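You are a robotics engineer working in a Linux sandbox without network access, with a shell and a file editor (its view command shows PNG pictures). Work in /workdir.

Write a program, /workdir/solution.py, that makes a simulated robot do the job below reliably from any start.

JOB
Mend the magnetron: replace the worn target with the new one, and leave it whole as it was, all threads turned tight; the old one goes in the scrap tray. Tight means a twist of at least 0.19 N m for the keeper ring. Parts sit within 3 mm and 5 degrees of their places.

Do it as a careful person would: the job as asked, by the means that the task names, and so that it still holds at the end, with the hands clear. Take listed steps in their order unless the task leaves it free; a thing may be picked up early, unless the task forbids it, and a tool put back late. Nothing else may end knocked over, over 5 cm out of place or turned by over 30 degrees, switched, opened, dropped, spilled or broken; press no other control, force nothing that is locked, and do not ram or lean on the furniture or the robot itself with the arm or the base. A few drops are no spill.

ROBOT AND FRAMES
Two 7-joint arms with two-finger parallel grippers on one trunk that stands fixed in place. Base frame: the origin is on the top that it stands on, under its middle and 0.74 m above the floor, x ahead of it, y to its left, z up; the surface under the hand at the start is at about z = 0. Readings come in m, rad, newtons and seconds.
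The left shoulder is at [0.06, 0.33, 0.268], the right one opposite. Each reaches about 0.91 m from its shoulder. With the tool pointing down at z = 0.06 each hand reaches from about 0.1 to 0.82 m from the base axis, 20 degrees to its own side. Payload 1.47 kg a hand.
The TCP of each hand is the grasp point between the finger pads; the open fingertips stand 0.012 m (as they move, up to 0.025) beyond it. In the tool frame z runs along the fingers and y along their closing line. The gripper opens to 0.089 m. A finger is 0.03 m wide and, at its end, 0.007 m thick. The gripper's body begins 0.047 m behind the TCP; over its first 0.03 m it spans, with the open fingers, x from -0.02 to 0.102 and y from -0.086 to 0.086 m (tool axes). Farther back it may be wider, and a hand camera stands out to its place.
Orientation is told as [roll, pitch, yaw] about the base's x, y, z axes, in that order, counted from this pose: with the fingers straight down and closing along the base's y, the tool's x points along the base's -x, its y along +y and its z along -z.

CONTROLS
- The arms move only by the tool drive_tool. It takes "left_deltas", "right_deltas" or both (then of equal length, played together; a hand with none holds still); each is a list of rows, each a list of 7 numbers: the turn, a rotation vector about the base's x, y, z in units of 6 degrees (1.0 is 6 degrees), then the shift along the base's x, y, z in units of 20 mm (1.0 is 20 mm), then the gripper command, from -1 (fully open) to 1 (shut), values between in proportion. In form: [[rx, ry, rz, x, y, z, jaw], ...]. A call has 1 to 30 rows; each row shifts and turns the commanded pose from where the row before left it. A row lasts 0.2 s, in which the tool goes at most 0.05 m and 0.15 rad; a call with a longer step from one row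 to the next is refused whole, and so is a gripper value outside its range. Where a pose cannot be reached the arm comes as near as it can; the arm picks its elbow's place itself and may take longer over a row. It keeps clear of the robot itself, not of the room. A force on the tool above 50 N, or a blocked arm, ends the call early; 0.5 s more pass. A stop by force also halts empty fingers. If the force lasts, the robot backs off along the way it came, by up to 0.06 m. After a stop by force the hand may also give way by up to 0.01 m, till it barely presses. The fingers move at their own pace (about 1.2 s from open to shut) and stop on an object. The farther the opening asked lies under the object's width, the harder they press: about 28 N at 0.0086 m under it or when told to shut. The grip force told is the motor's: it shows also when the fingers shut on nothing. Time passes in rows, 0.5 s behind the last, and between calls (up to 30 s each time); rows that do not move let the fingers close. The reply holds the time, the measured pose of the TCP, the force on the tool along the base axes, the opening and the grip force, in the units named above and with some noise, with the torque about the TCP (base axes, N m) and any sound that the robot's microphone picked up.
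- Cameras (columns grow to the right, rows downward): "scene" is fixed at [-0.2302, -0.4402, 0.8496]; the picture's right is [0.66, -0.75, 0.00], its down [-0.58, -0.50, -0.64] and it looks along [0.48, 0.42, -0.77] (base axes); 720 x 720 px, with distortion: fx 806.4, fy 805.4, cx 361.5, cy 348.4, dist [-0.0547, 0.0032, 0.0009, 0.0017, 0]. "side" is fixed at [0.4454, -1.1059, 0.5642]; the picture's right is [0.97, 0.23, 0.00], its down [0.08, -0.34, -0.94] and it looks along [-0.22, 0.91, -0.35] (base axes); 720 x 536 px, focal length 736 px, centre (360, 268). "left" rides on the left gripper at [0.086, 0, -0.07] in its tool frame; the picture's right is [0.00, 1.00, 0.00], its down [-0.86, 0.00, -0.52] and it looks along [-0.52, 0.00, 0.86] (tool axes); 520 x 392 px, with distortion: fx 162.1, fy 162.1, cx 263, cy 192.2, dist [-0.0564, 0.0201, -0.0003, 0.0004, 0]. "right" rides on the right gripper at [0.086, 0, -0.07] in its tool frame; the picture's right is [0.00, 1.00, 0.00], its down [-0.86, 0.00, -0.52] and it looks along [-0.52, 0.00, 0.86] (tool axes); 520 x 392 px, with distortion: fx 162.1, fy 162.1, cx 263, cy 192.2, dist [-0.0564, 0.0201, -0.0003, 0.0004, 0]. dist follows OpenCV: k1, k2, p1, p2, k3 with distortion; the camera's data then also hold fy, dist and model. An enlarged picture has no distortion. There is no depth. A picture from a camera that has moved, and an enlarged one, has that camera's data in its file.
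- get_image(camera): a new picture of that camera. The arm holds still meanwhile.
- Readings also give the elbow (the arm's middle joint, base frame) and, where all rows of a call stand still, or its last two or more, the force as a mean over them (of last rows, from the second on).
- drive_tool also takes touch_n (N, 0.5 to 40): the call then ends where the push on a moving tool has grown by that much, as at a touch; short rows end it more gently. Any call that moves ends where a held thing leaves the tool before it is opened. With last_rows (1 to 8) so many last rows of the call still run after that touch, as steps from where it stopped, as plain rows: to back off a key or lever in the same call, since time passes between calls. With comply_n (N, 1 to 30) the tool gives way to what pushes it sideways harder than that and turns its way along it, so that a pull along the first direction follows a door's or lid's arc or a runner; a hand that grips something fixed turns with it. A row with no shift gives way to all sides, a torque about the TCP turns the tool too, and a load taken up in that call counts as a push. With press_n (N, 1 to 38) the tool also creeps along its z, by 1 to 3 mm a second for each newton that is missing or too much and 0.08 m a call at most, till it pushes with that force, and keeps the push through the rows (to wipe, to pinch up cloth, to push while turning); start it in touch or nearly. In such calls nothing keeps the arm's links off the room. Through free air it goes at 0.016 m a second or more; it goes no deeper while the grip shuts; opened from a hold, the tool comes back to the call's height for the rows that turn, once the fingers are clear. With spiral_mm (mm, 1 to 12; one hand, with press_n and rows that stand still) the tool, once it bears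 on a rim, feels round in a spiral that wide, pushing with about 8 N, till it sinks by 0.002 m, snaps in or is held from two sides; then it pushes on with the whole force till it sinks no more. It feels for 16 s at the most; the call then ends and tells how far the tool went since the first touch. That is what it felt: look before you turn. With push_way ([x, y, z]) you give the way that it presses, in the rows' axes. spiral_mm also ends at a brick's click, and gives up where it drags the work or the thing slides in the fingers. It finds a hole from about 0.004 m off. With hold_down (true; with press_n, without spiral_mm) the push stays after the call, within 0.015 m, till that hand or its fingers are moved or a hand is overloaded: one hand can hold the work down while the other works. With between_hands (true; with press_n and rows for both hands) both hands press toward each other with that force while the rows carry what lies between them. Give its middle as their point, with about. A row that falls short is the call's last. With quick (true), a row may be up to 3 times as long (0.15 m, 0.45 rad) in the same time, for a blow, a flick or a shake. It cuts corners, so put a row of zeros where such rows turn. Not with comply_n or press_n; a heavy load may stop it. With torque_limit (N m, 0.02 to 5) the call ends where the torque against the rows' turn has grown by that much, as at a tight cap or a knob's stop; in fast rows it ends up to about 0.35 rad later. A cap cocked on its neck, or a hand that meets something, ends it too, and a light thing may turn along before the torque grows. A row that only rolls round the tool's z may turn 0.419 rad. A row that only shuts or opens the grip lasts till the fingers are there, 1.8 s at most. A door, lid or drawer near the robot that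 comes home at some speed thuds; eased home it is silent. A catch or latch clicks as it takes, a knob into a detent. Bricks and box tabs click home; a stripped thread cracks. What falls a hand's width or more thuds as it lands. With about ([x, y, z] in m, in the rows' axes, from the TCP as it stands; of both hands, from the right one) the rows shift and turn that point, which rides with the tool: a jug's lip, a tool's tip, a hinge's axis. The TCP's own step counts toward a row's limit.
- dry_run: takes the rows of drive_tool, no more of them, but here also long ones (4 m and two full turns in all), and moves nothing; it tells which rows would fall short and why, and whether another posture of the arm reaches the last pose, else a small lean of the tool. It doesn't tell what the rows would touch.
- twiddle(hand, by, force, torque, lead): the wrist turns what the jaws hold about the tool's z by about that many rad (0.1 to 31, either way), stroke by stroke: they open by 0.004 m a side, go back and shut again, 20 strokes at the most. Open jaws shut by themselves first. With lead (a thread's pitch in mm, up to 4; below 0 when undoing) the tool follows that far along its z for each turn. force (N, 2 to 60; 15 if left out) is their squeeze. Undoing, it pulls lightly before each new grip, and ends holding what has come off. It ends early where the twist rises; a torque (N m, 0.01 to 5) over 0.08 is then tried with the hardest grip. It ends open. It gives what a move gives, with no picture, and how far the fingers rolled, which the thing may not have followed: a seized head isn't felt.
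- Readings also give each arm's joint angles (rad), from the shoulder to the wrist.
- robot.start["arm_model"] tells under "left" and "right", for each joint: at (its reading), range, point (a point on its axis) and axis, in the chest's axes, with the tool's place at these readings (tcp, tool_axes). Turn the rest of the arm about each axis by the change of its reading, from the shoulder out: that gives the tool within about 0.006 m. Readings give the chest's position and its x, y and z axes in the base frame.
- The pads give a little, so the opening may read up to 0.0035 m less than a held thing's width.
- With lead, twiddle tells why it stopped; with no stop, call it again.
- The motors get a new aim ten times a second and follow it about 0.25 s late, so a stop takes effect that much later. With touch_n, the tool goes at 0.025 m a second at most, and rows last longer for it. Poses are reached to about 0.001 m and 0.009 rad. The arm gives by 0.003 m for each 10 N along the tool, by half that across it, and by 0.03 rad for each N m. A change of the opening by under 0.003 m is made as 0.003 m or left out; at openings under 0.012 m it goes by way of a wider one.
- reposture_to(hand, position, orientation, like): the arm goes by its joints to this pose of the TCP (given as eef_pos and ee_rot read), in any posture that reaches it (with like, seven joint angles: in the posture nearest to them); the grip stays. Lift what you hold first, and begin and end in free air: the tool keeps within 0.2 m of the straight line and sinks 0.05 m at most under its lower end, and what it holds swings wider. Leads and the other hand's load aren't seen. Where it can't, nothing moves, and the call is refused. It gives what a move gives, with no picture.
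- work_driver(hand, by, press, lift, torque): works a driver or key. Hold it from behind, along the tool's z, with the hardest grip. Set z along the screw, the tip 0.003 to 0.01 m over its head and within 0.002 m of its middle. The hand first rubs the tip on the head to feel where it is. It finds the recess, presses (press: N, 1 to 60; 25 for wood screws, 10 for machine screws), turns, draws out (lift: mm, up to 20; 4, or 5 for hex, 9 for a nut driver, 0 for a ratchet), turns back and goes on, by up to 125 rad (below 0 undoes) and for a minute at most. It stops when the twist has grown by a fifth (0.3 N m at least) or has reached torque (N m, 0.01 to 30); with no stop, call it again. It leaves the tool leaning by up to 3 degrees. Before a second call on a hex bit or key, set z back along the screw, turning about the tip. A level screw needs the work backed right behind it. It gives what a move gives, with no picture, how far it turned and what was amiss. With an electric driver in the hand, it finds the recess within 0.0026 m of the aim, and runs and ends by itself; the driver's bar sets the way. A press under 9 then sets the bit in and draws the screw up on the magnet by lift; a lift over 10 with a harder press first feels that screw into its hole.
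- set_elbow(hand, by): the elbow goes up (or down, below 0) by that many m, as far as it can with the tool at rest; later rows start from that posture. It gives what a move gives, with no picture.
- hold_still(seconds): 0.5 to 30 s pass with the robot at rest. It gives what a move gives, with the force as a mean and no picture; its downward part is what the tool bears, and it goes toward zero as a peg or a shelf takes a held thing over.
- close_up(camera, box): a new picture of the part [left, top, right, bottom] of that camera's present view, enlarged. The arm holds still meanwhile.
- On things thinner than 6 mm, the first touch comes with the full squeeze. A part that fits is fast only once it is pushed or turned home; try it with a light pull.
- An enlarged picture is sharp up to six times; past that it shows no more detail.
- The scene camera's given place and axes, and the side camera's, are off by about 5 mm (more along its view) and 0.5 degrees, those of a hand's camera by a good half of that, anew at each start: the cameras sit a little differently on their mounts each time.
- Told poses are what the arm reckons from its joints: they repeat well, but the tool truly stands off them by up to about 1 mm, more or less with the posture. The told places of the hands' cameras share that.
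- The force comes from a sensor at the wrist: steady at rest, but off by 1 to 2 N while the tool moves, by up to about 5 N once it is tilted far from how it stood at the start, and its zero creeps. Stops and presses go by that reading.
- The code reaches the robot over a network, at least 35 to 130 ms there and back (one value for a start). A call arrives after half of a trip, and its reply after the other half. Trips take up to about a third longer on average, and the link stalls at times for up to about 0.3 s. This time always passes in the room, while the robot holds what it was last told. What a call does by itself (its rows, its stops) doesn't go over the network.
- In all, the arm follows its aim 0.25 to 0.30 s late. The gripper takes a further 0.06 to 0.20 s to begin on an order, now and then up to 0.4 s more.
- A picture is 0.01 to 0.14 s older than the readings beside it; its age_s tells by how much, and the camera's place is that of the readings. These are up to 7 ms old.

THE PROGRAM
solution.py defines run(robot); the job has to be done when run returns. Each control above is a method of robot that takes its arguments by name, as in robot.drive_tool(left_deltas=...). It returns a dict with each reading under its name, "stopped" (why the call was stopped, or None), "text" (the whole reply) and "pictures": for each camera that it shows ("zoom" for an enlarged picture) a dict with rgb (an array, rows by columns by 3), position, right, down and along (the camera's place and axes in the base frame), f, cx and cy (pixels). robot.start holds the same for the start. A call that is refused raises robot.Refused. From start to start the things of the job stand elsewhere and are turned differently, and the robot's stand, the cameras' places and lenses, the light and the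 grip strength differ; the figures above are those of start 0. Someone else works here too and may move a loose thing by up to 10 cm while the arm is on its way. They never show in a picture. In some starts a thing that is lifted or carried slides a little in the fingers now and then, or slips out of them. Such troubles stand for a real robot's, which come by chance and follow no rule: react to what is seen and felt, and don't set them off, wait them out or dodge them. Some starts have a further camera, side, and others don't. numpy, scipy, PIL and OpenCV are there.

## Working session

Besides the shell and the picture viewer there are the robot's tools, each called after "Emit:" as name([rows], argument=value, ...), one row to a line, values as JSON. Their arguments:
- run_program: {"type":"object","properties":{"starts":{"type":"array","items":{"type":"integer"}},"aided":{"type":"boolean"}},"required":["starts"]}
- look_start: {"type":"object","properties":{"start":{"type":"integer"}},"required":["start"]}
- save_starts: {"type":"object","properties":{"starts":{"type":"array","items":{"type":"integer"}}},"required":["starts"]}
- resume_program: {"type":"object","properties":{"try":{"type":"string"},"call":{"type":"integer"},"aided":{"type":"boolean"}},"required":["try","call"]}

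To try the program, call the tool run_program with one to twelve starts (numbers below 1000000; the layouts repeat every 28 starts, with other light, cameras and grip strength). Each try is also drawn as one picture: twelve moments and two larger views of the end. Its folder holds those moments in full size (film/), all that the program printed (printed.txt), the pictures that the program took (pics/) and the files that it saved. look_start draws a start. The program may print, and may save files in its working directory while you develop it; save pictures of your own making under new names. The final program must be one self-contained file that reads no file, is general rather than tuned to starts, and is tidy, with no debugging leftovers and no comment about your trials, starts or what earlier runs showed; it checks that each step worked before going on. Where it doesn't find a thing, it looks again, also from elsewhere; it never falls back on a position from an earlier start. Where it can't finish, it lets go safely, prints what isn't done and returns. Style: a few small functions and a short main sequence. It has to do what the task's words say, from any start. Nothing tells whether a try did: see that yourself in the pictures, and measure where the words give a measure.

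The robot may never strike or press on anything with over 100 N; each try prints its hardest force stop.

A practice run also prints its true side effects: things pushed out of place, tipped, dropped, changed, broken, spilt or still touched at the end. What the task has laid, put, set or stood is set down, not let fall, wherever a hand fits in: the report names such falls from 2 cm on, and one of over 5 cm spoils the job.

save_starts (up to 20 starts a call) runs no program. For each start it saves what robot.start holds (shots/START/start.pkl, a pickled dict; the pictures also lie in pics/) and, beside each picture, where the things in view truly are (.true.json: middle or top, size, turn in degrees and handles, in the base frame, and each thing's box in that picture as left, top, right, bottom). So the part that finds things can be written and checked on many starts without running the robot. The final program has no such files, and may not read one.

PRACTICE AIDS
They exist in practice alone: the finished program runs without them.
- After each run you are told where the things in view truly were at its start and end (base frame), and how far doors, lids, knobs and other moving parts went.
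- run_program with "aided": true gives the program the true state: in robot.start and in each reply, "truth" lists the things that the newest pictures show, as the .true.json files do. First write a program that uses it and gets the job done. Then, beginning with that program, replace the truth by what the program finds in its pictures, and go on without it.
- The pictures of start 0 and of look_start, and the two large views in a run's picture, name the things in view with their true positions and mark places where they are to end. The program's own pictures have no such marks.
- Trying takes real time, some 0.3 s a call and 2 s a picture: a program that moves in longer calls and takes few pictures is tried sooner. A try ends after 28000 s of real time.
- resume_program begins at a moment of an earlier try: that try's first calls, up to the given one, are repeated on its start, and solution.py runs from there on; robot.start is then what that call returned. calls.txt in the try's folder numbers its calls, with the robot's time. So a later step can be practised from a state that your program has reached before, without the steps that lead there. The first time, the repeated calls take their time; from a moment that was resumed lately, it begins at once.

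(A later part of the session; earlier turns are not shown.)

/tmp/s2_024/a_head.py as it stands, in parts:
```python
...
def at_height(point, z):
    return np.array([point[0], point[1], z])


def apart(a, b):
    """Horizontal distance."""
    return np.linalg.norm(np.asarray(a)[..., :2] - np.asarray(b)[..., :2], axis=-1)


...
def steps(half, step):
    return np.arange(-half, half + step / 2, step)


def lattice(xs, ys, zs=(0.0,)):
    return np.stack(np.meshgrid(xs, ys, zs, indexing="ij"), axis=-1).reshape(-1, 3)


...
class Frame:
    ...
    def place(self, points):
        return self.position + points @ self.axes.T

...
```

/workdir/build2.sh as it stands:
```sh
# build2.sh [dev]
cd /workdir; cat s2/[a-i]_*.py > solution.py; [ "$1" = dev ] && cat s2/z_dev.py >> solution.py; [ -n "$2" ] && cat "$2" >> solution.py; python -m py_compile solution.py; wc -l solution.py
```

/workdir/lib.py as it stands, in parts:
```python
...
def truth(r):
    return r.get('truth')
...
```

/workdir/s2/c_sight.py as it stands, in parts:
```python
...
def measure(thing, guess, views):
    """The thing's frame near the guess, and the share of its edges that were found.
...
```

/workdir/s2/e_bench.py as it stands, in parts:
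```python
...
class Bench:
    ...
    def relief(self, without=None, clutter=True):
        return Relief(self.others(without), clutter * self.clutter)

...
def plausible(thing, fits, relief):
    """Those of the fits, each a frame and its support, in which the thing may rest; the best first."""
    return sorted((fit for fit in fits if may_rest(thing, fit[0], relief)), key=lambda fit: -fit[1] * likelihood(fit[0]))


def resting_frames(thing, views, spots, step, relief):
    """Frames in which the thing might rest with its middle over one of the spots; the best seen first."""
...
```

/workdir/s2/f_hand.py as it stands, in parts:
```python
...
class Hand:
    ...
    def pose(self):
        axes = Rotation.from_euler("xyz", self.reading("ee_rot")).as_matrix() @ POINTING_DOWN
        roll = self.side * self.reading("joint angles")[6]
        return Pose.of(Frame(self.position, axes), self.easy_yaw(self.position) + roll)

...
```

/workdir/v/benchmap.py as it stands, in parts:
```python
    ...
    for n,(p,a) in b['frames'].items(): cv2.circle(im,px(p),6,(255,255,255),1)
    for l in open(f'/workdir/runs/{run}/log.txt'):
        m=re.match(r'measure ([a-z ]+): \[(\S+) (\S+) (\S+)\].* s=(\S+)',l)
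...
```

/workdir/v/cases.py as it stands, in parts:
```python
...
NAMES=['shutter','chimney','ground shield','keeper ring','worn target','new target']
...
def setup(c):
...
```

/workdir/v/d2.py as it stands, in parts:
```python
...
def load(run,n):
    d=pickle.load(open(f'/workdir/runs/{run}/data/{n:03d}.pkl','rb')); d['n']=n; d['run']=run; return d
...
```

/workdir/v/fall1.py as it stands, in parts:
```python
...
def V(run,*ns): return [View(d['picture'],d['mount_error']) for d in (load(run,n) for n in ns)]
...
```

```bash
cd /workdir && cat > v/exall.py <<'E'
import sys,re
from plan import *
def calls():
    for f in sorted(glob.glob('runs/02[2-4]_start*/log.txt')):
        run=f.split('/')[1]; lines=open(f).read().split('\n')
        for i,l in enumerate(lines):
            m=re.search(r'^==.*find ('+'|'.join(NAMES)+r') > examine \[(.*?)\]',l)
            if not m: continue
            pics=[];ats=[]
            for k in lines[i+1:]:
                if k.startswith(('==','->','!!')): break
                if ' pic ' in k: pics.append(int(k.split()[-1]))
                if k.startswith('chose'): ats.append([float(v) for v in re.search(r'at \[(.*?)\]',k).group(1).split()])
            if len(pics)==2: yield run,m.group(1),np.array(m.group(2).split(),float)/1000,pics,np.array(ats)
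def go(a):
    run,name,pos,pics,ats=a; truth={}
    for n in range(1,pics[-1]+1):
        for t in load(run,n)['truth'] or []: truth[t['name']]=t
    B,part,ctr=setup(dict(run=run,name=name,truth=truth)); views=V(run,*pics); relief=B.relief(part,clutter=False)
    point=ats[0] if apart(ats[0],pos)<apart(ats[1],pos) else ats[1]
    if part.round and apart(point,pos)>0.03: point=pos
    spots = at_height(point, 0) + lattice(steps(0.015, 0.0025), steps(0.015, 0.0025))
    fits=[measure(part,f,views) for f in resting_frames(part,views,spots,0.0025,relief)[:8]]
    f,s=next(iter(plausible(part,fits,relief)),(None,0))
    near=apart(point,ctr)<0.025; ok=f is not None and np.linalg.norm(f.place(part.middle)-ctr)<(0.008 if part.round else 0.02)
    return name,bool(near),bool(ok),round(float(s),2),run[:3]+'/'+run[9:],pics[0],truth[name]['tilt']
if __name__=='__main__':
    from multiprocessing import Pool
    import random
    A=list(calls()); print(len(A),flush=True)
    with Pool(2) as p: R=p.map(go,A,1)
    pickle.dump(R,open('my/exall.pkl','wb'))
    for n in NAMES:
        print(n,'TRUE',sorted((r[3],r[6]) for r in R if r[0]==n and r[2])[:8])
        print('   missed',[r[3:] for r in R if r[0]==n and r[1] and not r[2]])
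        print('   false',sorted(r[3:6] for r in R if r[0]==n and not r[1] and not r[2])[-4:])
E
export OMP_NUM_THREADS=1 OPENBLAS_NUM_THREADS=1; python v/surv.py 022 024; python v/exall.py
```

```text
022_start16 | rank 0 off 0 dz 0 turn 1 t8 | rank 0 off 2 dz 0 turn 1 t3 | rank 0 off 3 dz 0 turn 0 t1
022_start19 | rank 0 off 5 dz 0 turn 0 t6 | rank 0 off 4 dz 0 turn 0 t2 | rank 0 off 3 dz 0 turn 0 t1
022_start2 | rank 0 off 1 dz 0 turn 0 t8 | rank 0 off 2 dz 0 turn 0 t3 | rank 0 off 1 dz 0 turn 0 t1
022_start20 | rank 0 off 1 dz 0 turn -0 t7 | rank 0 off 3 dz 0 turn 0 t3 | rank 0 off 3 dz 0 turn 0 t1
022_start21 | rank 0 off 1 dz 0 turn -0 t8 | rank 0 off 2 dz 0 turn -0 t3 | rank 0 off 3 dz 0 turn 0 t1
022_start22 | rank 0 off 5 dz 0 turn -0 t8 | rank 0 off 4 dz 0 turn -0 t3 | rank 0 off 2 dz 0 turn 0 t1
022_start24 | rank 0 off 0 dz 0 turn -0 t8 | rank 0 off 2 dz 0 turn -0 t3 | rank 0 off 2 dz 0 turn 0 t1
022_start25 | rank 0 off 5 dz 0 turn 0 t8 | rank 0 off 4 dz 0 turn 0 t3 | rank 0 off 2 dz 0 turn 0 t1
022_start26 | rank 0 off 1 dz 0 turn -0 t8 | rank 0 off 2 dz 0 turn -0 t3 | rank 0 off 5 dz 0 turn 0 t1
022_start27 | rank 0 off 1 dz 0 turn -0 t9 | rank 0 off 2 dz 0 turn -0 t3 | rank 0 off 1 dz 0 turn 0 t1
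022_start4 | rank 0 off 5 dz 0 turn -0 t7 | rank 0 off 2 dz 0 turn -0 t2 | rank 0 off 1 dz 0 turn 0 t0
022_start7 | rank 0 off 6 dz 0 turn 0 t7 | rank 0 off 0 dz 0 turn 0 t2 | rank 0 off 2 dz 0 turn 0 t1
024_start28 | rank 0 off 5 dz 0 turn -0 t7 | rank 0 off 1 dz 0 turn -0 t3 | rank 0 off 4 dz 0 turn 0 t1
024_start32 | rank 0 off 7 dz 0 turn 0 t6 | rank 0 off 2 dz 0 turn 0 t3 | rank 0 off 1 dz 0 turn 0 t1
024_start33 | rank 0 off 4 dz 0 turn -0 t6 | rank 0 off 2 dz 0 turn 0 t2 | rank 0 off 2 dz 0 turn 0 t1
024_start37 | rank 0 off 5 dz 0 turn 0 t6 | rank 0 off 4 dz 0 turn 0 t2 | rank 0 off 4 dz 0 turn 0 t0
024_start46 | rank 0 off 6 dz 0 turn 0 t7 | rank 0 off 2 dz 0 turn -0 t3 | rank 0 off 3 dz 0 turn 0 t1
024_start48 | rank 0 off 5 dz 0 turn -0 t7 | rank 0 off 2 dz 0 turn -0 t3 | rank 0 off 3 dz 0 turn 0 t1
024_start50 | rank 0 off 7 dz 0 turn 0 t7 | rank 0 off 2 dz 0 turn 0 t3 | rank 0 off 4 dz 0 turn 0 t1
024_start51 | rank 0 off 0 dz 0 turn 0 t8 | rank 0 off 2 dz 0 turn 0 t3 | rank 0 off 3 dz 0 turn 0 t1
024_start53 | rank 0 off 5 dz 0 turn -0 t7 | rank 0 off 2 dz 0 turn -0 t3 | rank 0 off 4 dz 0 turn 0 t1
024_start57 | rank 0 off 5 dz 0 turn 1 t8 | rank 0 off 2 dz 0 turn 0 t3 | rank 0 off 2 dz 0 turn 0 t1
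024_start62 | rank 0 off 6 dz 0 turn 0 t7 | rank 0 off 2 dz 0 turn 0 t3 | rank 0 off 4 dz 0 turn 0 t1
024_start66 | rank 0 off 0 dz 0 turn 0 t8 | rank 0 off 1 dz 0 turn 0 t3 | rank 0 off 1 dz 0 turn 0 t1
315
shutter TRUE [(0.3, 162), (0.31, 162), (0.33, 162), (0.33, 162), (0.35, 162), (0.43, 90), (0.49, 98), (0.66, 2)]
   missed [(0.27, '024/46', 35, 162)]
   false [(0.37, '023/28', 27), (0.42, '023/46', 19), (0.44, '023/46', 21), (0.45, '023/46', 17)]
chimney TRUE [(0.36, 52), (0.55, 18), (0.62, 19), (0.63, 19), (0.64, 19), (0.64, 90), (0.66, 19), (0.68, 19)]
   missed []
   false [(0.3, '023/37', 45), (0.3, '023/44', 64), (0.33, '023/53', 43), (0.35, '024/57', 25)]
ground shield TRUE [(0.65, 32), (0.71, 180), (0.74, 0), (0.79, 0), (0.79, 90), (0.8, 0), (0.8, 0), (0.8, 0)]
   missed [(0.23, '023/35', 21, 0)]
   false [(0.29, '023/51', 70), (0.3, '024/50', 68), (0.3, '024/50', 80), (0.34, '024/50', 66)]
keeper ring TRUE [(0.73, 180), (0.74, 0), (0.77, 0), (0.79, 0), (0.8, 180), (0.81, 0), (0.85, 0), (0.86, 0)]
   missed []
   false [(0.19, '023/32', 29), (0.23, '023/32', 31), (0.28, '023/35', 46), (0.79, '024/66', 57)]
worn target TRUE [(0.7, 180), (0.73, 162), (0.85, 0), (0.88, 0)]
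   missed []
   false [(0.31, '023/32', 68), (0.31, '023/32', 100), (0.34, '023/32', 70), (0.62, '024/51', 46)]
new target TRUE [(0.63, 0), (0.63, 180), (0.67, 180)]
   missed []
   false [(0.44, '023/50', 48), (0.5, '024/53', 48), (0.51, '023/50', 45), (0.51, '024/53', 53)]
```

```bash
cd /workdir && sh build2.sh dev && cp -r s2 /tmp/s2_026
```

```text
1487 solution.py
```

Emit:
run_program(starts=[112,113,115,117,118,120,121,122,123,124,125,126], aided=true)

```text
start 112: the program ran to its end; ended at 571 s after 301 calls; force stops 0; side effects: none; picture: runs/026_start112/film.png
truly, at the start (base frame, m): new target middle [0.067, -0.162, 0.029], turned -67.0 degrees; chimney middle [0.21, -0.02, 0.087], turned -90.0 degrees; ground shield middle [0.21, -0.02, 0.057], turned -90.0 degrees; shutter middle [0.21, -0.045, 0.116], turned -90.0 degrees; head scrap top [0.215, 0.18, 0.004], turned -90.0 degrees; leaflet middle [0.502, -0.114, 0.133], turned -93.0 degrees; scrap tray middle [0.215, 0.18, 0.013], turned -90.0 degrees; target stand middle [0.067, -0.162, 0.013], turned -67.0 degrees
truly, at the end (base frame, m): new target middle [0.059, -0.163, 0.029], turned -72.0 degrees; chimney middle [0.105, -0.166, 0.017], turned -25.0 degrees; keeper ring middle [0.21, -0.02, 0.062], turned -90.0 degrees; ground shield middle [0.21, -0.02, 0.057], turned -90.0 degrees; shutter middle [0.222, -0.232, 0.015], turned -93.0 degrees; worn target middle [0.21, -0.02, 0.063], turned -90.0 degrees; head scrap top [0.215, 0.18, 0.004], turned -90.0 degrees; leaflet middle [0.502, -0.114, 0.133], turned -93.0 degrees; target stand middle [0.065, -0.162, 0.013], turned -68.0 degrees; scrap tray middle [0.215, 0.18, 0.013], turned -90.0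 degrees
chimney: it slipped out of the fingers
Stopped: the chimney was not found. Not done: take off the chimney; take off the ground shield; take off the keeper ring; scrap the worn target; fit the new target; screw on the keeper ring; press on the ground shield; fit the chimney; press on the shutter

start 113: the program ran to its end; ended at 688 s after 489 calls; force stops 0; side effects: none; picture: runs/026_start113/film.png
truly, at the start (base frame, m): new target middle [0.139, -0.171, 0.029], turned -102.0 degrees; chimney middle [0.21, -0.02, 0.087], turned -90.0 degrees; ground shield middle [0.21, -0.02, 0.057], turned -90.0 degrees; shutter middle [0.21, -0.045, 0.116], turned -90.0 degrees; head scrap top [0.215, 0.18, 0.004], turned -90.0 degrees; leaflet middle [0.519, -0.125, 0.133], turned -86.0 degrees; scrap tray middle [0.215, 0.18, 0.013], turned -90.0 degrees; target stand middle [0.139, -0.171, 0.013], turned -102.0 degrees; glove box middle [0.515, 0.4, 0.035], turned -86.0 degrees
truly, at the end (base frame, m): new target middle [0.21, -0.02, 0.063], turned -79.0 degrees; chimney middle [0.21, -0.02, 0.087], turned -90.0 degrees; ground shield middle [0.21, -0.02, 0.057], turned -85.0 degrees; shutter middle [0.21, -0.045, 0.116], turned -90.0 degrees; worn target middle [0.216, 0.181, 0.007], turned -94.0 degrees; head scrap top [0.215, 0.18, 0.004], turned -90.0 degrees; target stand middle [0.139, -0.171, 0.013], turned -101.0 degrees; scrap tray middle [0.215, 0.18, 0.013], turned -90.0 degrees; leaflet middle [0.519, -0.125, 0.133], turned -86.0 degrees
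The magnetron is mended.

start 115: the program ran to its end; ended at 684 s after 492 calls; force stops 0; side effects: none; picture: runs/026_start115/film.png
truly, at the start (base frame, m): new target middle [0.076, -0.137, 0.029], turned -113.0 degrees; chimney middle [0.21, -0.02, 0.087], turned -90.0 degrees; ground shield middle [0.21, -0.02, 0.057], turned -90.0 degrees; shutter middle [0.21, -0.045, 0.116], turned -90.0 degrees; head scrap top [0.215, 0.18, 0.004], turned -90.0 degrees; leaflet middle [0.493, -0.112, 0.133], turned -101.0 degrees; scrap tray middle [0.215, 0.18, 0.013], turned -90.0 degrees; glove box middle [0.515, 0.4, 0.035], turned -86.0 degrees; target stand middle [0.076, -0.137, 0.013], turned -113.0 degrees
truly, at the end (base frame, m): new target middle [0.21, -0.02, 0.063], turned -113.0 degrees; chimney middle [0.21, -0.021, 0.087], turned -90.0 degrees; ground shield middle [0.21, -0.02, 0.057], turned -90.0 degrees; shutter middle [0.21, -0.045, 0.116], turned -90.0 degrees; worn target middle [0.217, 0.181, 0.007], turned -90.0 degrees; head scrap top [0.215, 0.18, 0.004], turned -90.0 degrees; target stand middle [0.076, -0.137, 0.013], turned -113.0 degrees; leaflet middle [0.493, -0.112, 0.133], turned -101.0 degrees; scrap tray middle [0.215, 0.18, 0.013], turned -90.0 degrees
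The magnetron is mended.

start 117: the program ran to its end; ended at 888 s after 598 calls; force stops 0; side effects: none; picture: runs/026_start117/film.png
truly, at the start (base frame, m): new target middle [0.322, 0.069, 0.029], turned -124.0 degrees; chimney middle [0.26, 0.23, 0.087], turned -90.0 degrees; ground shield middle [0.26, 0.23, 0.057], turned -90.0 degrees; shutter middle [0.26, 0.205, 0.116], turned -90.0 degrees; head scrap top [0.265, 0.43, 0.004], turned -90.0 degrees; scrap tray middle [0.265, 0.43, 0.013], turned -90.0 degrees; glove box middle [0.565, 0.65, 0.035], turned -86.0 degrees; leaflet middle [0.498, 0.254, 0.133], turned -84.0 degrees; target stand middle [0.322, 0.069, 0.013], turned -124.0 degrees
truly, at the end (base frame, m): new target middle [0.26, 0.23, 0.063], turned -123.0 degrees; chimney middle [0.26, 0.23, 0.087], turned -96.0 degrees; ground shield middle [0.26, 0.23, 0.057], turned -94.0 degrees; shutter middle [0.26, 0.205, 0.116], turned -90.0 degrees; worn target middle [0.267, 0.429, 0.007], turned -90.0 degrees; head scrap top [0.265, 0.43, 0.004], turned -90.0 degrees; target stand middle [0.322, 0.069, 0.013], turned -124.0 degrees; leaflet middle [0.498, 0.254, 0.133], turned -84.0 degrees; scrap tray middle [0.265, 0.43, 0.013], turned -90.0 degrees
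chimney: it does not go down
shutter: it slipped out of the fingers
The magnetron is mended.

start 118: the program ran to its end; ended at 1095 s after 573 calls; force stops 0; side effects: none; picture: runs/026_start118/film.png
truly, at the start (base frame, m): new target middle [0.157, 0.172, 0.029], turned -115.0 degrees; chimney middle [0.26, 0.23, 0.087], turned -90.0 degrees; ground shield middle [0.26, 0.23, 0.057], turned -90.0 degrees; shutter middle [0.26, 0.205, 0.116], turned -90.0 degrees; head scrap top [0.265, 0.43, 0.004], turned -90.0 degrees; leaflet middle [0.497, 0.24, 0.133], turned -100.0 degrees; scrap tray middle [0.265, 0.43, 0.013], turned -90.0 degrees; glove box middle [0.565, 0.65, 0.035], turned -86.0 degrees; wash bottle middle [0.567, -0.336, 0.115], turned 60.0 degrees
truly, at the end (base frame, m): new target middle [0.157, 0.172, 0.029], turned -115.0 degrees; chimney middle [0.154, 0.055, 0.012], turned -89.0 degrees; keeper ring middle [0.26, 0.23, 0.065], turned -174.0 degrees; ground shield middle [0.144, -0.09, 0.025], turned -94.0 degrees; shutter middle [0.235, 0.019, 0.015], turned -94.0 degrees; worn target middle [0.26, 0.23, 0.063], turned -90.0 degrees; head scrap top [0.265, 0.43, 0.004], turned -90.0 degrees; target stand middle [0.157, 0.172, 0.013], turned -115.0 degrees; leaflet middle [0.497, 0.24, 0.133], turned -100.0 degrees; scrap tray middle [0.265, 0.43, 0.013], turned -90.0 degrees
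shutter: it slipped out of the fingers
keeper ring: it slipped out of the fingers
keeper ring: it slipped out of the fingers
keeper ring: it slipped out of the fingers
keeper ring: it slipped out of the fingers
keeper ring: it slipped out of the fingers
keeper ring: it slipped out of the fingers
keeper ring: it slipped out of the fingers
keeper ring: it slipped out of the fingers
keeper ring: it slipped out of the fingers
keeper ring: it slipped out of the fingers
keeper ring: it slipped out of the fingers
keeper ring: it slipped out of the fingers
Stopped: the keeper ring went wrong too often. Not done: take off the keeper ring; scrap the worn target; fit the new target; screw on the keeper ring; press on the ground shield; fit the chimney; press on the shutter

start 120: the program ran to its end; ended at 719 s after 491 calls; force stops 0; side effects: none; picture: runs/026_start120/film.png
truly, at the start (base frame, m): new target middle [0.195, -0.143, 0.029], turned -52.0 degrees; chimney middle [0.21, -0.02, 0.087], turned -90.0 degrees; ground shield middle [0.21, -0.02, 0.057], turned -90.0 degrees; shutter middle [0.21, -0.045, 0.116], turned -90.0 degrees; head scrap top [0.215, 0.18, 0.004], turned -90.0 degrees; leaflet middle [0.506, 0.014, 0.133], turned -98.0 degrees; scrap tray middle [0.215, 0.18, 0.013], turned -90.0 degrees; target stand middle [0.195, -0.143, 0.013], turned -52.0 degrees; glove box middle [0.515, 0.4, 0.035], turned -86.0 degrees
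truly, at the end (base frame, m): new target middle [0.21, -0.02, 0.063], turned -52.0 degrees; chimney middle [0.209, -0.02, 0.087], turned -90.0 degrees; ground shield middle [0.21, -0.02, 0.057], turned -89.0 degrees; shutter middle [0.21, -0.045, 0.116], turned -90.0 degrees; worn target middle [0.217, 0.18, 0.007], turned -90.0 degrees; head scrap top [0.215, 0.18, 0.004], turned -90.0 degrees; target stand middle [0.194, -0.143, 0.013], turned -52.0 degrees; scrap tray middle [0.215, 0.18, 0.013], turned -90.0 degrees; leaflet middle [0.506, 0.014, 0.133], turned -98.0 degrees
The magnetron is mended.

start 121: the program ran to its end; ended at 754 s after 519 calls; force stops 0; side effects: none; picture: runs/026_start121/film.png
truly, at the start (base frame, m): new target middle [0.132, -0.033, 0.029], turned -85.0 degrees; chimney middle [0.26, 0.13, 0.087], turned -90.0 degrees; ground shield middle [0.26, 0.13, 0.057], turned -90.0 degrees; shutter middle [0.26, 0.105, 0.116], turned -90.0 degrees; head scrap top [0.265, 0.33, 0.004], turned -90.0 degrees; leaflet middle [0.528, 0.098, 0.133], turned -85.0 degrees; glove box middle [0.565, 0.55, 0.035], turned -86.0 degrees; target stand middle [0.132, -0.033, 0.013], turned -85.0 degrees; scrap tray middle [0.265, 0.33, 0.013], turned -90.0 degrees
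truly, at the end (base frame, m): new target middle [0.26, 0.13, 0.063], turned -86.0 degrees; chimney middle [0.26, 0.13, 0.087], turned -110.0 degrees; ground shield middle [0.26, 0.13, 0.057], turned -93.0 degrees; shutter middle [0.26, 0.105, 0.116], turned -90.0 degrees; worn target middle [0.266, 0.329, 0.007], turned -90.0 degrees; head scrap top [0.265, 0.33, 0.004], turned -90.0 degrees; target stand middle [0.131, -0.033, 0.013], turned -85.0 degrees; leaflet middle [0.528, 0.098, 0.133], turned -85.0 degrees; scrap tray middle [0.265, 0.33, 0.013], turned -90.0 degrees
The magnetron is mended.

start 122: the program ran to its end; ended at 783 s after 523 calls; force stops 0; side effects: none; picture: runs/026_start122/film.png
truly, at the start (base frame, m): new target middle [0.249, -0.22, 0.029], turned -103.0 degrees; chimney middle [0.21, -0.02, 0.087], turned -90.0 degrees; ground shield middle [0.21, -0.02, 0.057], turned -90.0 degrees; shutter middle [0.21, -0.045, 0.116], turned -90.0 degrees; head scrap top [0.215, 0.18, 0.004], turned -90.0 degrees; leaflet middle [0.53, -0.113, 0.133], turned -91.0 degrees; scrap tray middle [0.215, 0.18, 0.013], turned -90.0 degrees; target stand middle [0.249, -0.22, 0.013], turned -103.0 degrees; glove box middle [0.515, 0.4, 0.035], turned -86.0 degrees
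truly, at the end (base frame, m): new target middle [0.21, -0.02, 0.063], turned -103.0 degrees; chimney middle [0.211, -0.02, 0.087], turned -90.0 degrees; ground shield middle [0.21, -0.02, 0.057], turned -90.0 degrees; shutter middle [0.211, -0.045, 0.116], turned -91.0 degrees; worn target middle [0.217, 0.182, 0.007], turned -91.0 degrees; head scrap top [0.215, 0.18, 0.004], turned -90.0 degrees; target stand middle [0.249, -0.22, 0.013], turned -103.0 degrees; scrap tray middle [0.215, 0.18, 0.013], turned -90.0 degrees; leaflet middle [0.53, -0.113, 0.133], turned -91.0 degrees
The magnetron is mended.

start 123: the program ran to its end; ended at 735 s after 490 calls; force stops 0; side effects: none; picture: runs/026_start123/film.png
truly, at the start (base frame, m): new target middle [0.077, -0.121, 0.029], turned -111.0 degrees; chimney middle [0.21, -0.07, 0.087], turned -90.0 degrees; ground shield middle [0.21, -0.07, 0.057], turned -90.0 degrees; shutter middle [0.21, -0.095, 0.116], turned -90.0 degrees; head scrap top [0.215, 0.13, 0.004], turned -90.0 degrees; leaflet middle [0.445, -0.259, 0.133], turned -107.0 degrees; scrap tray middle [0.215, 0.13, 0.013], turned -90.0 degrees
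truly, at the end (base frame, m): new target middle [0.21, -0.07, 0.063], turned -110.0 degrees; chimney middle [0.211, -0.07, 0.087], turned -90.0 degrees; ground shield middle [0.21, -0.07, 0.057], turned -89.0 degrees; shutter middle [0.21, -0.095, 0.116], turned -89.0 degrees; worn target middle [0.217, 0.128, 0.007], turned -90.0 degrees; head scrap top [0.215, 0.13, 0.004], turned -90.0 degrees; target stand middle [0.077, -0.12, 0.013], turned -111.0 degrees; leaflet middle [0.445, -0.259, 0.133], turned -107.0 degrees; scrap tray middle [0.215, 0.13, 0.013], turned -90.0 degrees
The magnetron is mended.

start 124: the program ran to its end; ended at 817 s after 542 calls; force stops 0; side effects: none; picture: runs/026_start124/film.png
truly, at the start (base frame, m): new target middle [0.213, -0.023, 0.029], turned -119.0 degrees; chimney middle [0.26, 0.13, 0.087], turned -90.0 degrees; ground shield middle [0.26, 0.13, 0.057], turned -90.0 degrees; shutter middle [0.26, 0.105, 0.116], turned -90.0 degrees; head scrap top [0.265, 0.33, 0.004], turned -90.0 degrees; leaflet middle [0.533, -0.003, 0.133], turned -95.0 degrees; glove box middle [0.565, 0.55, 0.035], turned -86.0 degrees; scrap tray middle [0.265, 0.33, 0.013], turned -90.0 degrees; target stand middle [0.213, -0.023, 0.013], turned -119.0 degrees
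truly, at the end (base frame, m): new target middle [0.26, 0.13, 0.063], turned -117.0 degrees; chimney middle [0.26, 0.13, 0.087], turned -90.0 degrees; ground shield middle [0.26, 0.13, 0.057], turned -89.0 degrees; shutter middle [0.26, 0.105, 0.116], turned -90.0 degrees; worn target middle [0.267, 0.329, 0.007], turned -90.0 degrees; head scrap top [0.265, 0.33, 0.004], turned -90.0 degrees; target stand middle [0.213, -0.023, 0.013], turned -119.0 degrees; leaflet middle [0.533, -0.003, 0.133], turned -95.0 degrees; scrap tray middle [0.265, 0.33, 0.013], turned -90.0 degrees
new target: it does not sit in its place
The magnetron is mended.

start 125: the program ran to its end; ended at 838 s after 535 calls; force stops 0; side effects: none; picture: runs/026_start125/film.png
truly, at the start (base frame, m): new target middle [0.127, 0.042, 0.029], turned -73.0 degrees; chimney middle [0.26, 0.13, 0.087], turned -90.0 degrees; ground shield middle [0.26, 0.13, 0.057], turned -90.0 degrees; shutter middle [0.26, 0.105, 0.116], turned -90.0 degrees; head scrap top [0.265, 0.33, 0.004], turned -90.0 degrees; leaflet middle [0.501, 0.073, 0.133], turned -72.0 degrees; target stand middle [0.127, 0.042, 0.013], turned -73.0 degrees; glove box middle [0.565, 0.55, 0.035], turned -86.0 degrees; scrap tray middle [0.265, 0.33, 0.013], turned -90.0 degrees
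truly, at the end (base frame, m): new target middle [0.26, 0.13, 0.063], turned -74.0 degrees; chimney middle [0.26, 0.13, 0.087], turned -90.0 degrees; ground shield middle [0.26, 0.13, 0.057], turned -90.0 degrees; shutter middle [0.26, 0.105, 0.116], turned -90.0 degrees; worn target middle [0.266, 0.329, 0.007], turned -90.0 degrees; head scrap top [0.265, 0.33, 0.004], turned -90.0 degrees; target stand middle [0.127, 0.042, 0.013], turned -73.0 degrees; leaflet middle [0.501, 0.073, 0.133], turned -72.0 degrees; scrap tray middle [0.265, 0.33, 0.013], turned -90.0 degrees
keeper ring: the fingers did not get round it
The magnetron is mended.

start 126: the program ran to its end; ended at 732 s after 506 calls; force stops 0; side effects: none; picture: runs/026_start126/film.png
truly, at the start (base frame, m): new target middle [0.182, -0.079, 0.029], turned -112.0 degrees; chimney middle [0.26, 0.13, 0.087], turned -90.0 degrees; ground shield middle [0.26, 0.13, 0.057], turned -90.0 degrees; shutter middle [0.26, 0.105, 0.116], turned -90.0 degrees; head scrap top [0.265, 0.33, 0.004], turned -90.0 degrees; leaflet middle [0.497, -0.04, 0.133], turned -95.0 degrees; glove box middle [0.565, 0.55, 0.035], turned -86.0 degrees; scrap tray middle [0.265, 0.33, 0.013], turned -90.0 degrees
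truly, at the end (base frame, m): new target middle [0.26, 0.13, 0.063], turned -114.0 degrees; chimney middle [0.26, 0.13, 0.087], turned -90.0 degrees; ground shield middle [0.26, 0.13, 0.057], turned -90.0 degrees; shutter middle [0.261, 0.104, 0.116], turned -91.0 degrees; worn target middle [0.266, 0.328, 0.007], turned -90.0 degrees; head scrap top [0.265, 0.33, 0.004], turned -90.0 degrees; target stand middle [0.182, -0.079, 0.013], turned -112.0 degrees; leaflet middle [0.497, -0.04, 0.133], turned -95.0 degrees; scrap tray middle [0.265, 0.33, 0.013], turned -90.0 degrees
The magnetron is mended.
```

```bash
cd /workdir; cat > v/lg.py <<'E'
# lg.py run pattern before after : compact log round the n-th match
import sys,re
run,pat,b,a=sys.argv[1],sys.argv[2],int(sys.argv[3]),int(sys.argv[4]); n=int(sys.argv[5]) if len(sys.argv)>5 else 0
L=open(f'/workdir/runs/{run}/log.txt').read().split('\n'); i=[k for k,l in enumerate(L) if re.search(pat,l)][n]
for l in L[max(0,i-b):i+a]:
    l=re.sub(r' q=\[.*?\] e=\S+','',l); l=re.sub(r'r=\[\S+ \S+ (\S+)\]',r'y=\1',l); l=re.sub(r'T=\[\S+ \S+ (\S+)\]',r'Tz=\1',l)
    l=re.sub(r'stopped in row (\d+) \(left hand\): ',r'STOP\1 ',l).replace('the force on the tool changed by as much as was asked','touch'); l=re.sub(r'; the commanded pose.*','',l).replace(', ',' ').replace('hand=left by=0.3 left hand out of reach approached as far as the arm can: row 1','')
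    if l.startswith('=='): l='== '+l[3:].split(' > ')[-1]
    print(l.strip()[:190])
E
python v/lg.py 026_start118 'turn_ring Mishap' 42 40
```

```text
Traceback (most recent call last):
  File "/workdir/v/lg.py", line 4, in <module>
    L=open(f'/workdir/runs/{run}/log.txt').read().split('\n'); i=[k for k,l in enumerate(L) if re.search(pat,l)][n]
                                                                 ~~~~~~~~~~~~~~~~~~~~~~~~~~~~~~~~~~~~~~~~~~~~~~~^^^
IndexError: list index out of range
```

```bash
cd /workdir && grep -n '!!' runs/026_start118/log.txt | head -12; python v/lg.py 026_start118 '!! take_off' 34 48 1
```

```text
108:!! put Mishap it slipped out of the fingers
109:!! park Mishap it slipped out of the fingers
110:!! take_off Mishap it slipped out of the fingers
345:!! pick Mishap it slipped out of the fingers
346:!! take_off Mishap it slipped out of the fingers
399:!! pick Mishap it slipped out of the fingers
400:!! take_off Mishap it slipped out of the fingers
453:!! pick Mishap it slipped out of the fingers
454:!! take_off Mishap it slipped out of the fingers
504:!! pick Mishap it slipped out of the fingers
505:!! take_off Mishap it slipped out of the fingers
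553:!! pick Mishap it slipped out of the fingers
#208 341.0 hold_  p=[0.2596 0.2302 0.0805] y=2.635 F=[-2.0 -2.4 -6.2] Tz=-0.04 w=0.0504 g=27.3 seconds=0.5
#209 342.0 drive 2 p=[0.2596 0.2301 0.0805] y=2.635 F=[-6.5 -0.1 2.9] Tz=-0.02 w=0.0504 g=27.2
#210 343.8 drive 2 p=[0.2595 0.2302 0.0805] y=2.636 F=[0.1 0.2 -0.7] Tz=0.01 w=0.0616 g=0.2
#211 344.6 drive 1 p=[0.2619 0.2295 0.0808] y=2.636 F=[-0.2 0.7 -0.6] Tz=0.01 w=0.0616 g=0.0
#212 346.1 drive 5 p=[0.2614 0.23 0.0805] y=0.716 F=[-0.1 0.7 -0.7] Tz=0.01 w=0.0616 g=0.0
#213 348.2 drive 2 p=[0.2611 0.2303 0.0802] y=0.719 F=[-0.2 0.8 -0.4] Tz=0.01 w=0.0504 g=27.3
#214 350.8 drive 10 p=[0.2593 0.2305 0.0806] y=2.641 F=[-6.2 0.4 3.3] Tz=-0.03 w=0.0504 g=27.2
#215 351.9 hold_  p=[0.2593 0.2305 0.0806] y=2.641 F=[-6.2 0.5 3.3] Tz=-0.04 w=0.0504 g=27.4 seconds=0.5
#216 352.9 drive 2 p=[0.2593 0.2305 0.0806] y=2.641 F=[-1.9 -1.4 -5.8] Tz=-0.02 w=0.0504 g=27.6
#217 353.9 hold_  p=[0.2593 0.2305 0.0806] y=2.641 F=[-2.0 -1.4 -5.7] Tz=-0.03 w=0.0504 g=27.3 seconds=0.5
#218 354.9 drive 2 p=[0.2593 0.2305 0.0806] y=2.641 F=[-6.2 1.1 3.2] Tz=-0.03 w=0.0504 g=27.8
#219 356.7 drive 2 p=[0.2593 0.2306 0.0805] y=2.643 F=[-0.1 0.7 -0.5] Tz=0.01 w=0.062 g=0.1
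#220 357.5 drive 1 p=[0.2612 0.2301 0.0814] y=2.643 F=[-0.4 0.5 -0.5] Tz=0.01 w=0.062 g=0.1
#221 359.1 drive 5 p=[0.2612 0.23 0.0813] y=0.719 F=[0.1 0.7 0.0] Tz=0.0 w=0.062 g=0.0
#222 360.7 drive 2 p=[0.2608 0.2303 0.0813] y=0.721 F=[-0.3 0.6 -0.3] Tz=0.0 w=0.0508 g=27.0
#223 363.3 drive 10 p=[0.2595 0.2304 0.0814] y=2.642 F=[-7.8 1.4 6.5] Tz=-0.05 w=0.0508 g=27.5
#224 364.3 hold_  p=[0.2595 0.2304 0.0814] y=2.642 F=[-7.7 1.3 6.4] Tz=-0.03 w=0.0508 g=27.4 seconds=0.5
#225 365.3 drive 2 p=[0.2595 0.2304 0.0814] y=2.644 F=[-3.1 -0.5 -2.4] Tz=-0.04 w=0.0508 g=27.5
#226 366.4 hold_  p=[0.2595 0.2304 0.0814] y=2.644 F=[-3.2 -0.4 -2.4] Tz=-0.03 w=0.0508 g=27.5 seconds=0.5
#227 367.4 drive 2 p=[0.2595 0.2304 0.0814] y=2.644 F=[-6.0 1.1 3.4] Tz=-0.02 w=0.0508 g=27.0
#228 369.1 drive 2 p=[0.2595 0.2304 0.0814] y=2.646 F=[0.1 0.8 -0.4] Tz=0.01 w=0.0625 g=0.1
#229 370.8 drive 5 p=[0.2612 0.2301 0.1182] y=2.643 F=[0.0 0.6 -0.7] Tz=0.01 w=0.0625 g=0.0
== pick
== approach
#231 373.2 drive 4 p=[0.2612 0.2304 0.1171] y=2.445 F=[0.1 0.2 -0.6] Tz=0.01 w=0.0625 g=0.0
chose cost 0.07 strain 0.00 of 1286 at [0.2612 0.2301 0.0815] yaw 2.44 lean [0. 0. 0.] [4.014 0.    0.   ]
#232 pic 32
measure keeper ring: [260.5 230.2 56.8] tilt 0.0 turn -0.1 s=0.78 d=(-0.7 0.1 -0.6) | true [0.26 0.23 0.065] z[0.057 0.072] yaw -179.0 tilt 0
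== close_on
#233 374.2 drive 1 p=[0.2602 0.23 0.117] y=2.447 F=[0.3 0.3 -0.2] Tz=0.0 w=0.0625 g=0.0
#234 376.8 drive 10 p=[0.2605 0.2306 0.0804] y=2.447 F=[-0.2 0.5 0.0] Tz=0.01 w=0.0625 g=0.0 touch_n=4
#235 378.7 drive 2 p=[0.2604 0.2299 0.0806] y=2.445 F=[-0.4 0.6 -0.1] Tz=0.0 w=0.0513 g=27.7
#236 380.6 drive 6 p=[0.2614 0.2303 0.1031] y=2.445 F=[0.1 0.4 -0.4] Tz=0.02 w=0.0268 g=1.4  STOP6 the held thing left the tool
!! pick Mishap it slipped out of the fingers
!! take_off Mishap it slipped out of the fingers
== empty_hand
#237 381.7 hold_  p=[0.2614 0.2303 0.1029] y=2.445 F=[0.3 0.5 -0.4] Tz=0.01 w=0.0 g=20.3 seconds=0.5
#238 382.8 hold_  p=[0.2613 0.2303 0.1029] y=2.445 F=[0.2 0.5 -0.5] Tz=0.01 w=0.0 g=20.5 seconds=0.5
#239 384.7 drive 2 p=[0.2613 0.2303 0.1028] y=2.445 F=[0.2 0.6 -0.5] Tz=0.02 w=0.062 g=0.0
#240 386.2 drive 4 p=[0.2612 0.2304 0.1327] y=2.445 F=[-0.1 0.7 -0.6] Tz=0.0 w=0.062 g=0.0
== take_off keeper ring
== pick
== approach
== find keeper ring
#242 389.3 drive 9 p=[0.2614 0.2307 0.2101] y=1.485 F=[0.0 0.5 -0.7] Tz=0.01 w=0.0889 g=0.1
chose cost 0.00 strain 0.02 of 143 at [0.2614 0.2306 0.21  ] yaw 1.48 lean [0. 0. 0.]
#243 pic 33
#245 392.4 drive 11 p=[0.261 0.2304 0.2101] y=2.686 F=[0.1 0.5 -0.7] Tz=0.0 w=0.0889 g=0.2
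chose cost 0.00 strain 0.00 of 143 at [0.2614 0.2306 0.21  ] yaw 2.68 lean [0. 0. 0.]
#246 pic 34
#248 395.4 drive 11 p=[0.2611 0.2303 0.2101] y=-2.401 F=[0.2 0.6 -0.9] Tz=0.0 w=0.0889 g=0.0
#249 396.5 set_e  p=[0.261 0.2301 0.2101] y=-2.403 F=[0.2 0.5 -0.8] Tz=0.01 w=0.0889 g=0.0
chose cost 0.00 strain 0.02 of 143 at [0.2614 0.2306 0.21  ] yaw 3.88 lean [0. 0. 0.]
#250 pic 35
cands 1456 [295.0 355.4 43.9] tilt 135.0 turn 0.0; [275.0 355.4 43.9] tilt 135.0 turn 0.0; [240.0 365.4 27.9] tilt 135.0 turn 0.0;
cands 1554 [260.0 230.0 62.0] tilt 0.0 turn 0.0; [260.1 228.0 83.7] tilt 45.0 turn 112.5; [317.4 185.0 25.6] tilt 90.0 turn 90.0;
== examine [261.1 229.7 56.9] tilt 0.7 turn 0.0
#252 428.2 drive 5 p=[0.2609 0.2297 0.1748] y=-2.707 F=[-0.2 0.8 -0.4] Tz=0.0 w=0.0889 g=0.1
chose cost 0.00 strain 0.02 of 143 at [0.261  0.2298 0.1745] yaw 3.58 lean [0. 0. 0.]
#253 pic 36
#255 432.0 drive 15 p=[0.2609 0.2301 0.1742] y=1.78 F=[0.3 0.7 -0.6] Tz=0.0 w=0.0889 g=0.0
#256 433.1 set_e  p=[0.2608 0.2302 0.174] y=1.782 F=[0.2 0.8 -0.5] Tz=0.0 w=0.0889 g=0.1
chose cost 0.00 strain 0.02 of 143 at [0.261  0.2298 0.1745] yaw 1.78 lean [0. 0. 0.]
#257 pic 37
measure keeper ring: [261.0 229.9 56.8] tilt 0.7 turn 0.0 s=0.73 d=(-0.1 0.2 -0.1) | true [0.26 0.23 0.065] z[0.057 0.072] yaw -177.0 tilt 0
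measure keeper ring: [260.9 230.0 56.9] tilt 0.0 turn 0.0 s=0.79 d=(-2.6 0.2 -5.1) | true [0.26 0.23 0.065] z[0.057 0.072] yaw -177.0 tilt 0
measure keeper ring: [261.6 229.8 78.0] tilt 180.0 turn 0.0 s=0.28 d=(-1.9 0.0 -3.7) | true [0.26 0.23 0.065] z[0.057 0.072] yaw -177.0 tilt 0
measure keeper ring: [265.8 228.6 78.5] tilt 157.5 turn -120.0 s=0.23 d=(-0.2 2.8 -8.8) | true [0.26 0.23 0.065] z[0.057 0.072] yaw -177.0 tilt 0
measure keeper ring: [261.3 225.2 81.6] tilt 157.5 turn -160.0 s=0.27 d=(-3.2 3.1 -5.7) | true [0.26 0.23 0.065] z[0.057 0.072] yaw -177.0 tilt 0
measure keeper ring: [266.0 231.5 78.8] tilt 157.5 turn -80.0 s=0.26 d=(-2.9 -1.2 -8.5) | true [0.26 0.23 0.065] z[0.057 0.072] yaw -177.0 tilt 0
measure keeper ring: [263.9 233.1 79.9] tilt 156.9 turn -59.1 s=0.31 d=(-4.0 -1.4 -7.4) | true [0.26 0.23 0.065] z[0.057 0.072] yaw -177.0 tilt 0
measure keeper ring: [260.9 232.6 56.5] tilt 17.0 turn -0.1 s=0.35 d=(-0.1 5.0 -6.7) | true [0.26 0.23 0.065] z[0.057 0.072] yaw -177.0 tilt 0
measure keeper ring: [264.5 224.2 66.5] tilt 22.5 turn -40.0 s=0.22 d=(-0.8 -0.3 -5.1) | true [0.26 0.23 0.065] z[0.057 0.072] yaw -177.0 tilt 0
-> examine [260.9 230.0 56.9] tilt 0.0 turn 0.0 s=0.79 mount [-0.5 -0.6 -3.9 -0.7  0.3  0.5]
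#259 439.4 drive 7 p=[0.2614 0.23 0.1165] y=2.442 F=[0.2 0.6 -0.7] Tz=0.0 w=0.0616 g=0.0
chose cost 0.08 strain 0.00 of 1282 at [0.2609 0.23   0.0809] yaw 2.44 lean [0. 0. 0.] [4.014 0.    0.   ]
#260 pic 38
measure keeper ring: [260.6 230.2 56.8] tilt 0.0 turn 0.0 s=0.77 d=(-0.2 0.2 -0.1) | true [0.26 0.23 0.065] z[0.057 0.072] yaw -177.0 tilt 0
== close_on
#261 440.5 drive 1 p=[0.2614 0.2299 0.1166] y=2.44 F=[0.2 0.6 -0.8] Tz=0.01 w=0.0616 g=0.0
#262 441.4 drive 2 p=[0.26 0.2305 0.1167] y=2.44 F=[0.2 0.7 -0.5] Tz=0.0 w=0.062 g=0.1
#263 442.4 drive 2 p=[0.2602 0.2295 0.1164] y=2.44 F=[0.2 0.9 -0.7] Tz=0.0 w=0.062 g=0.1
```

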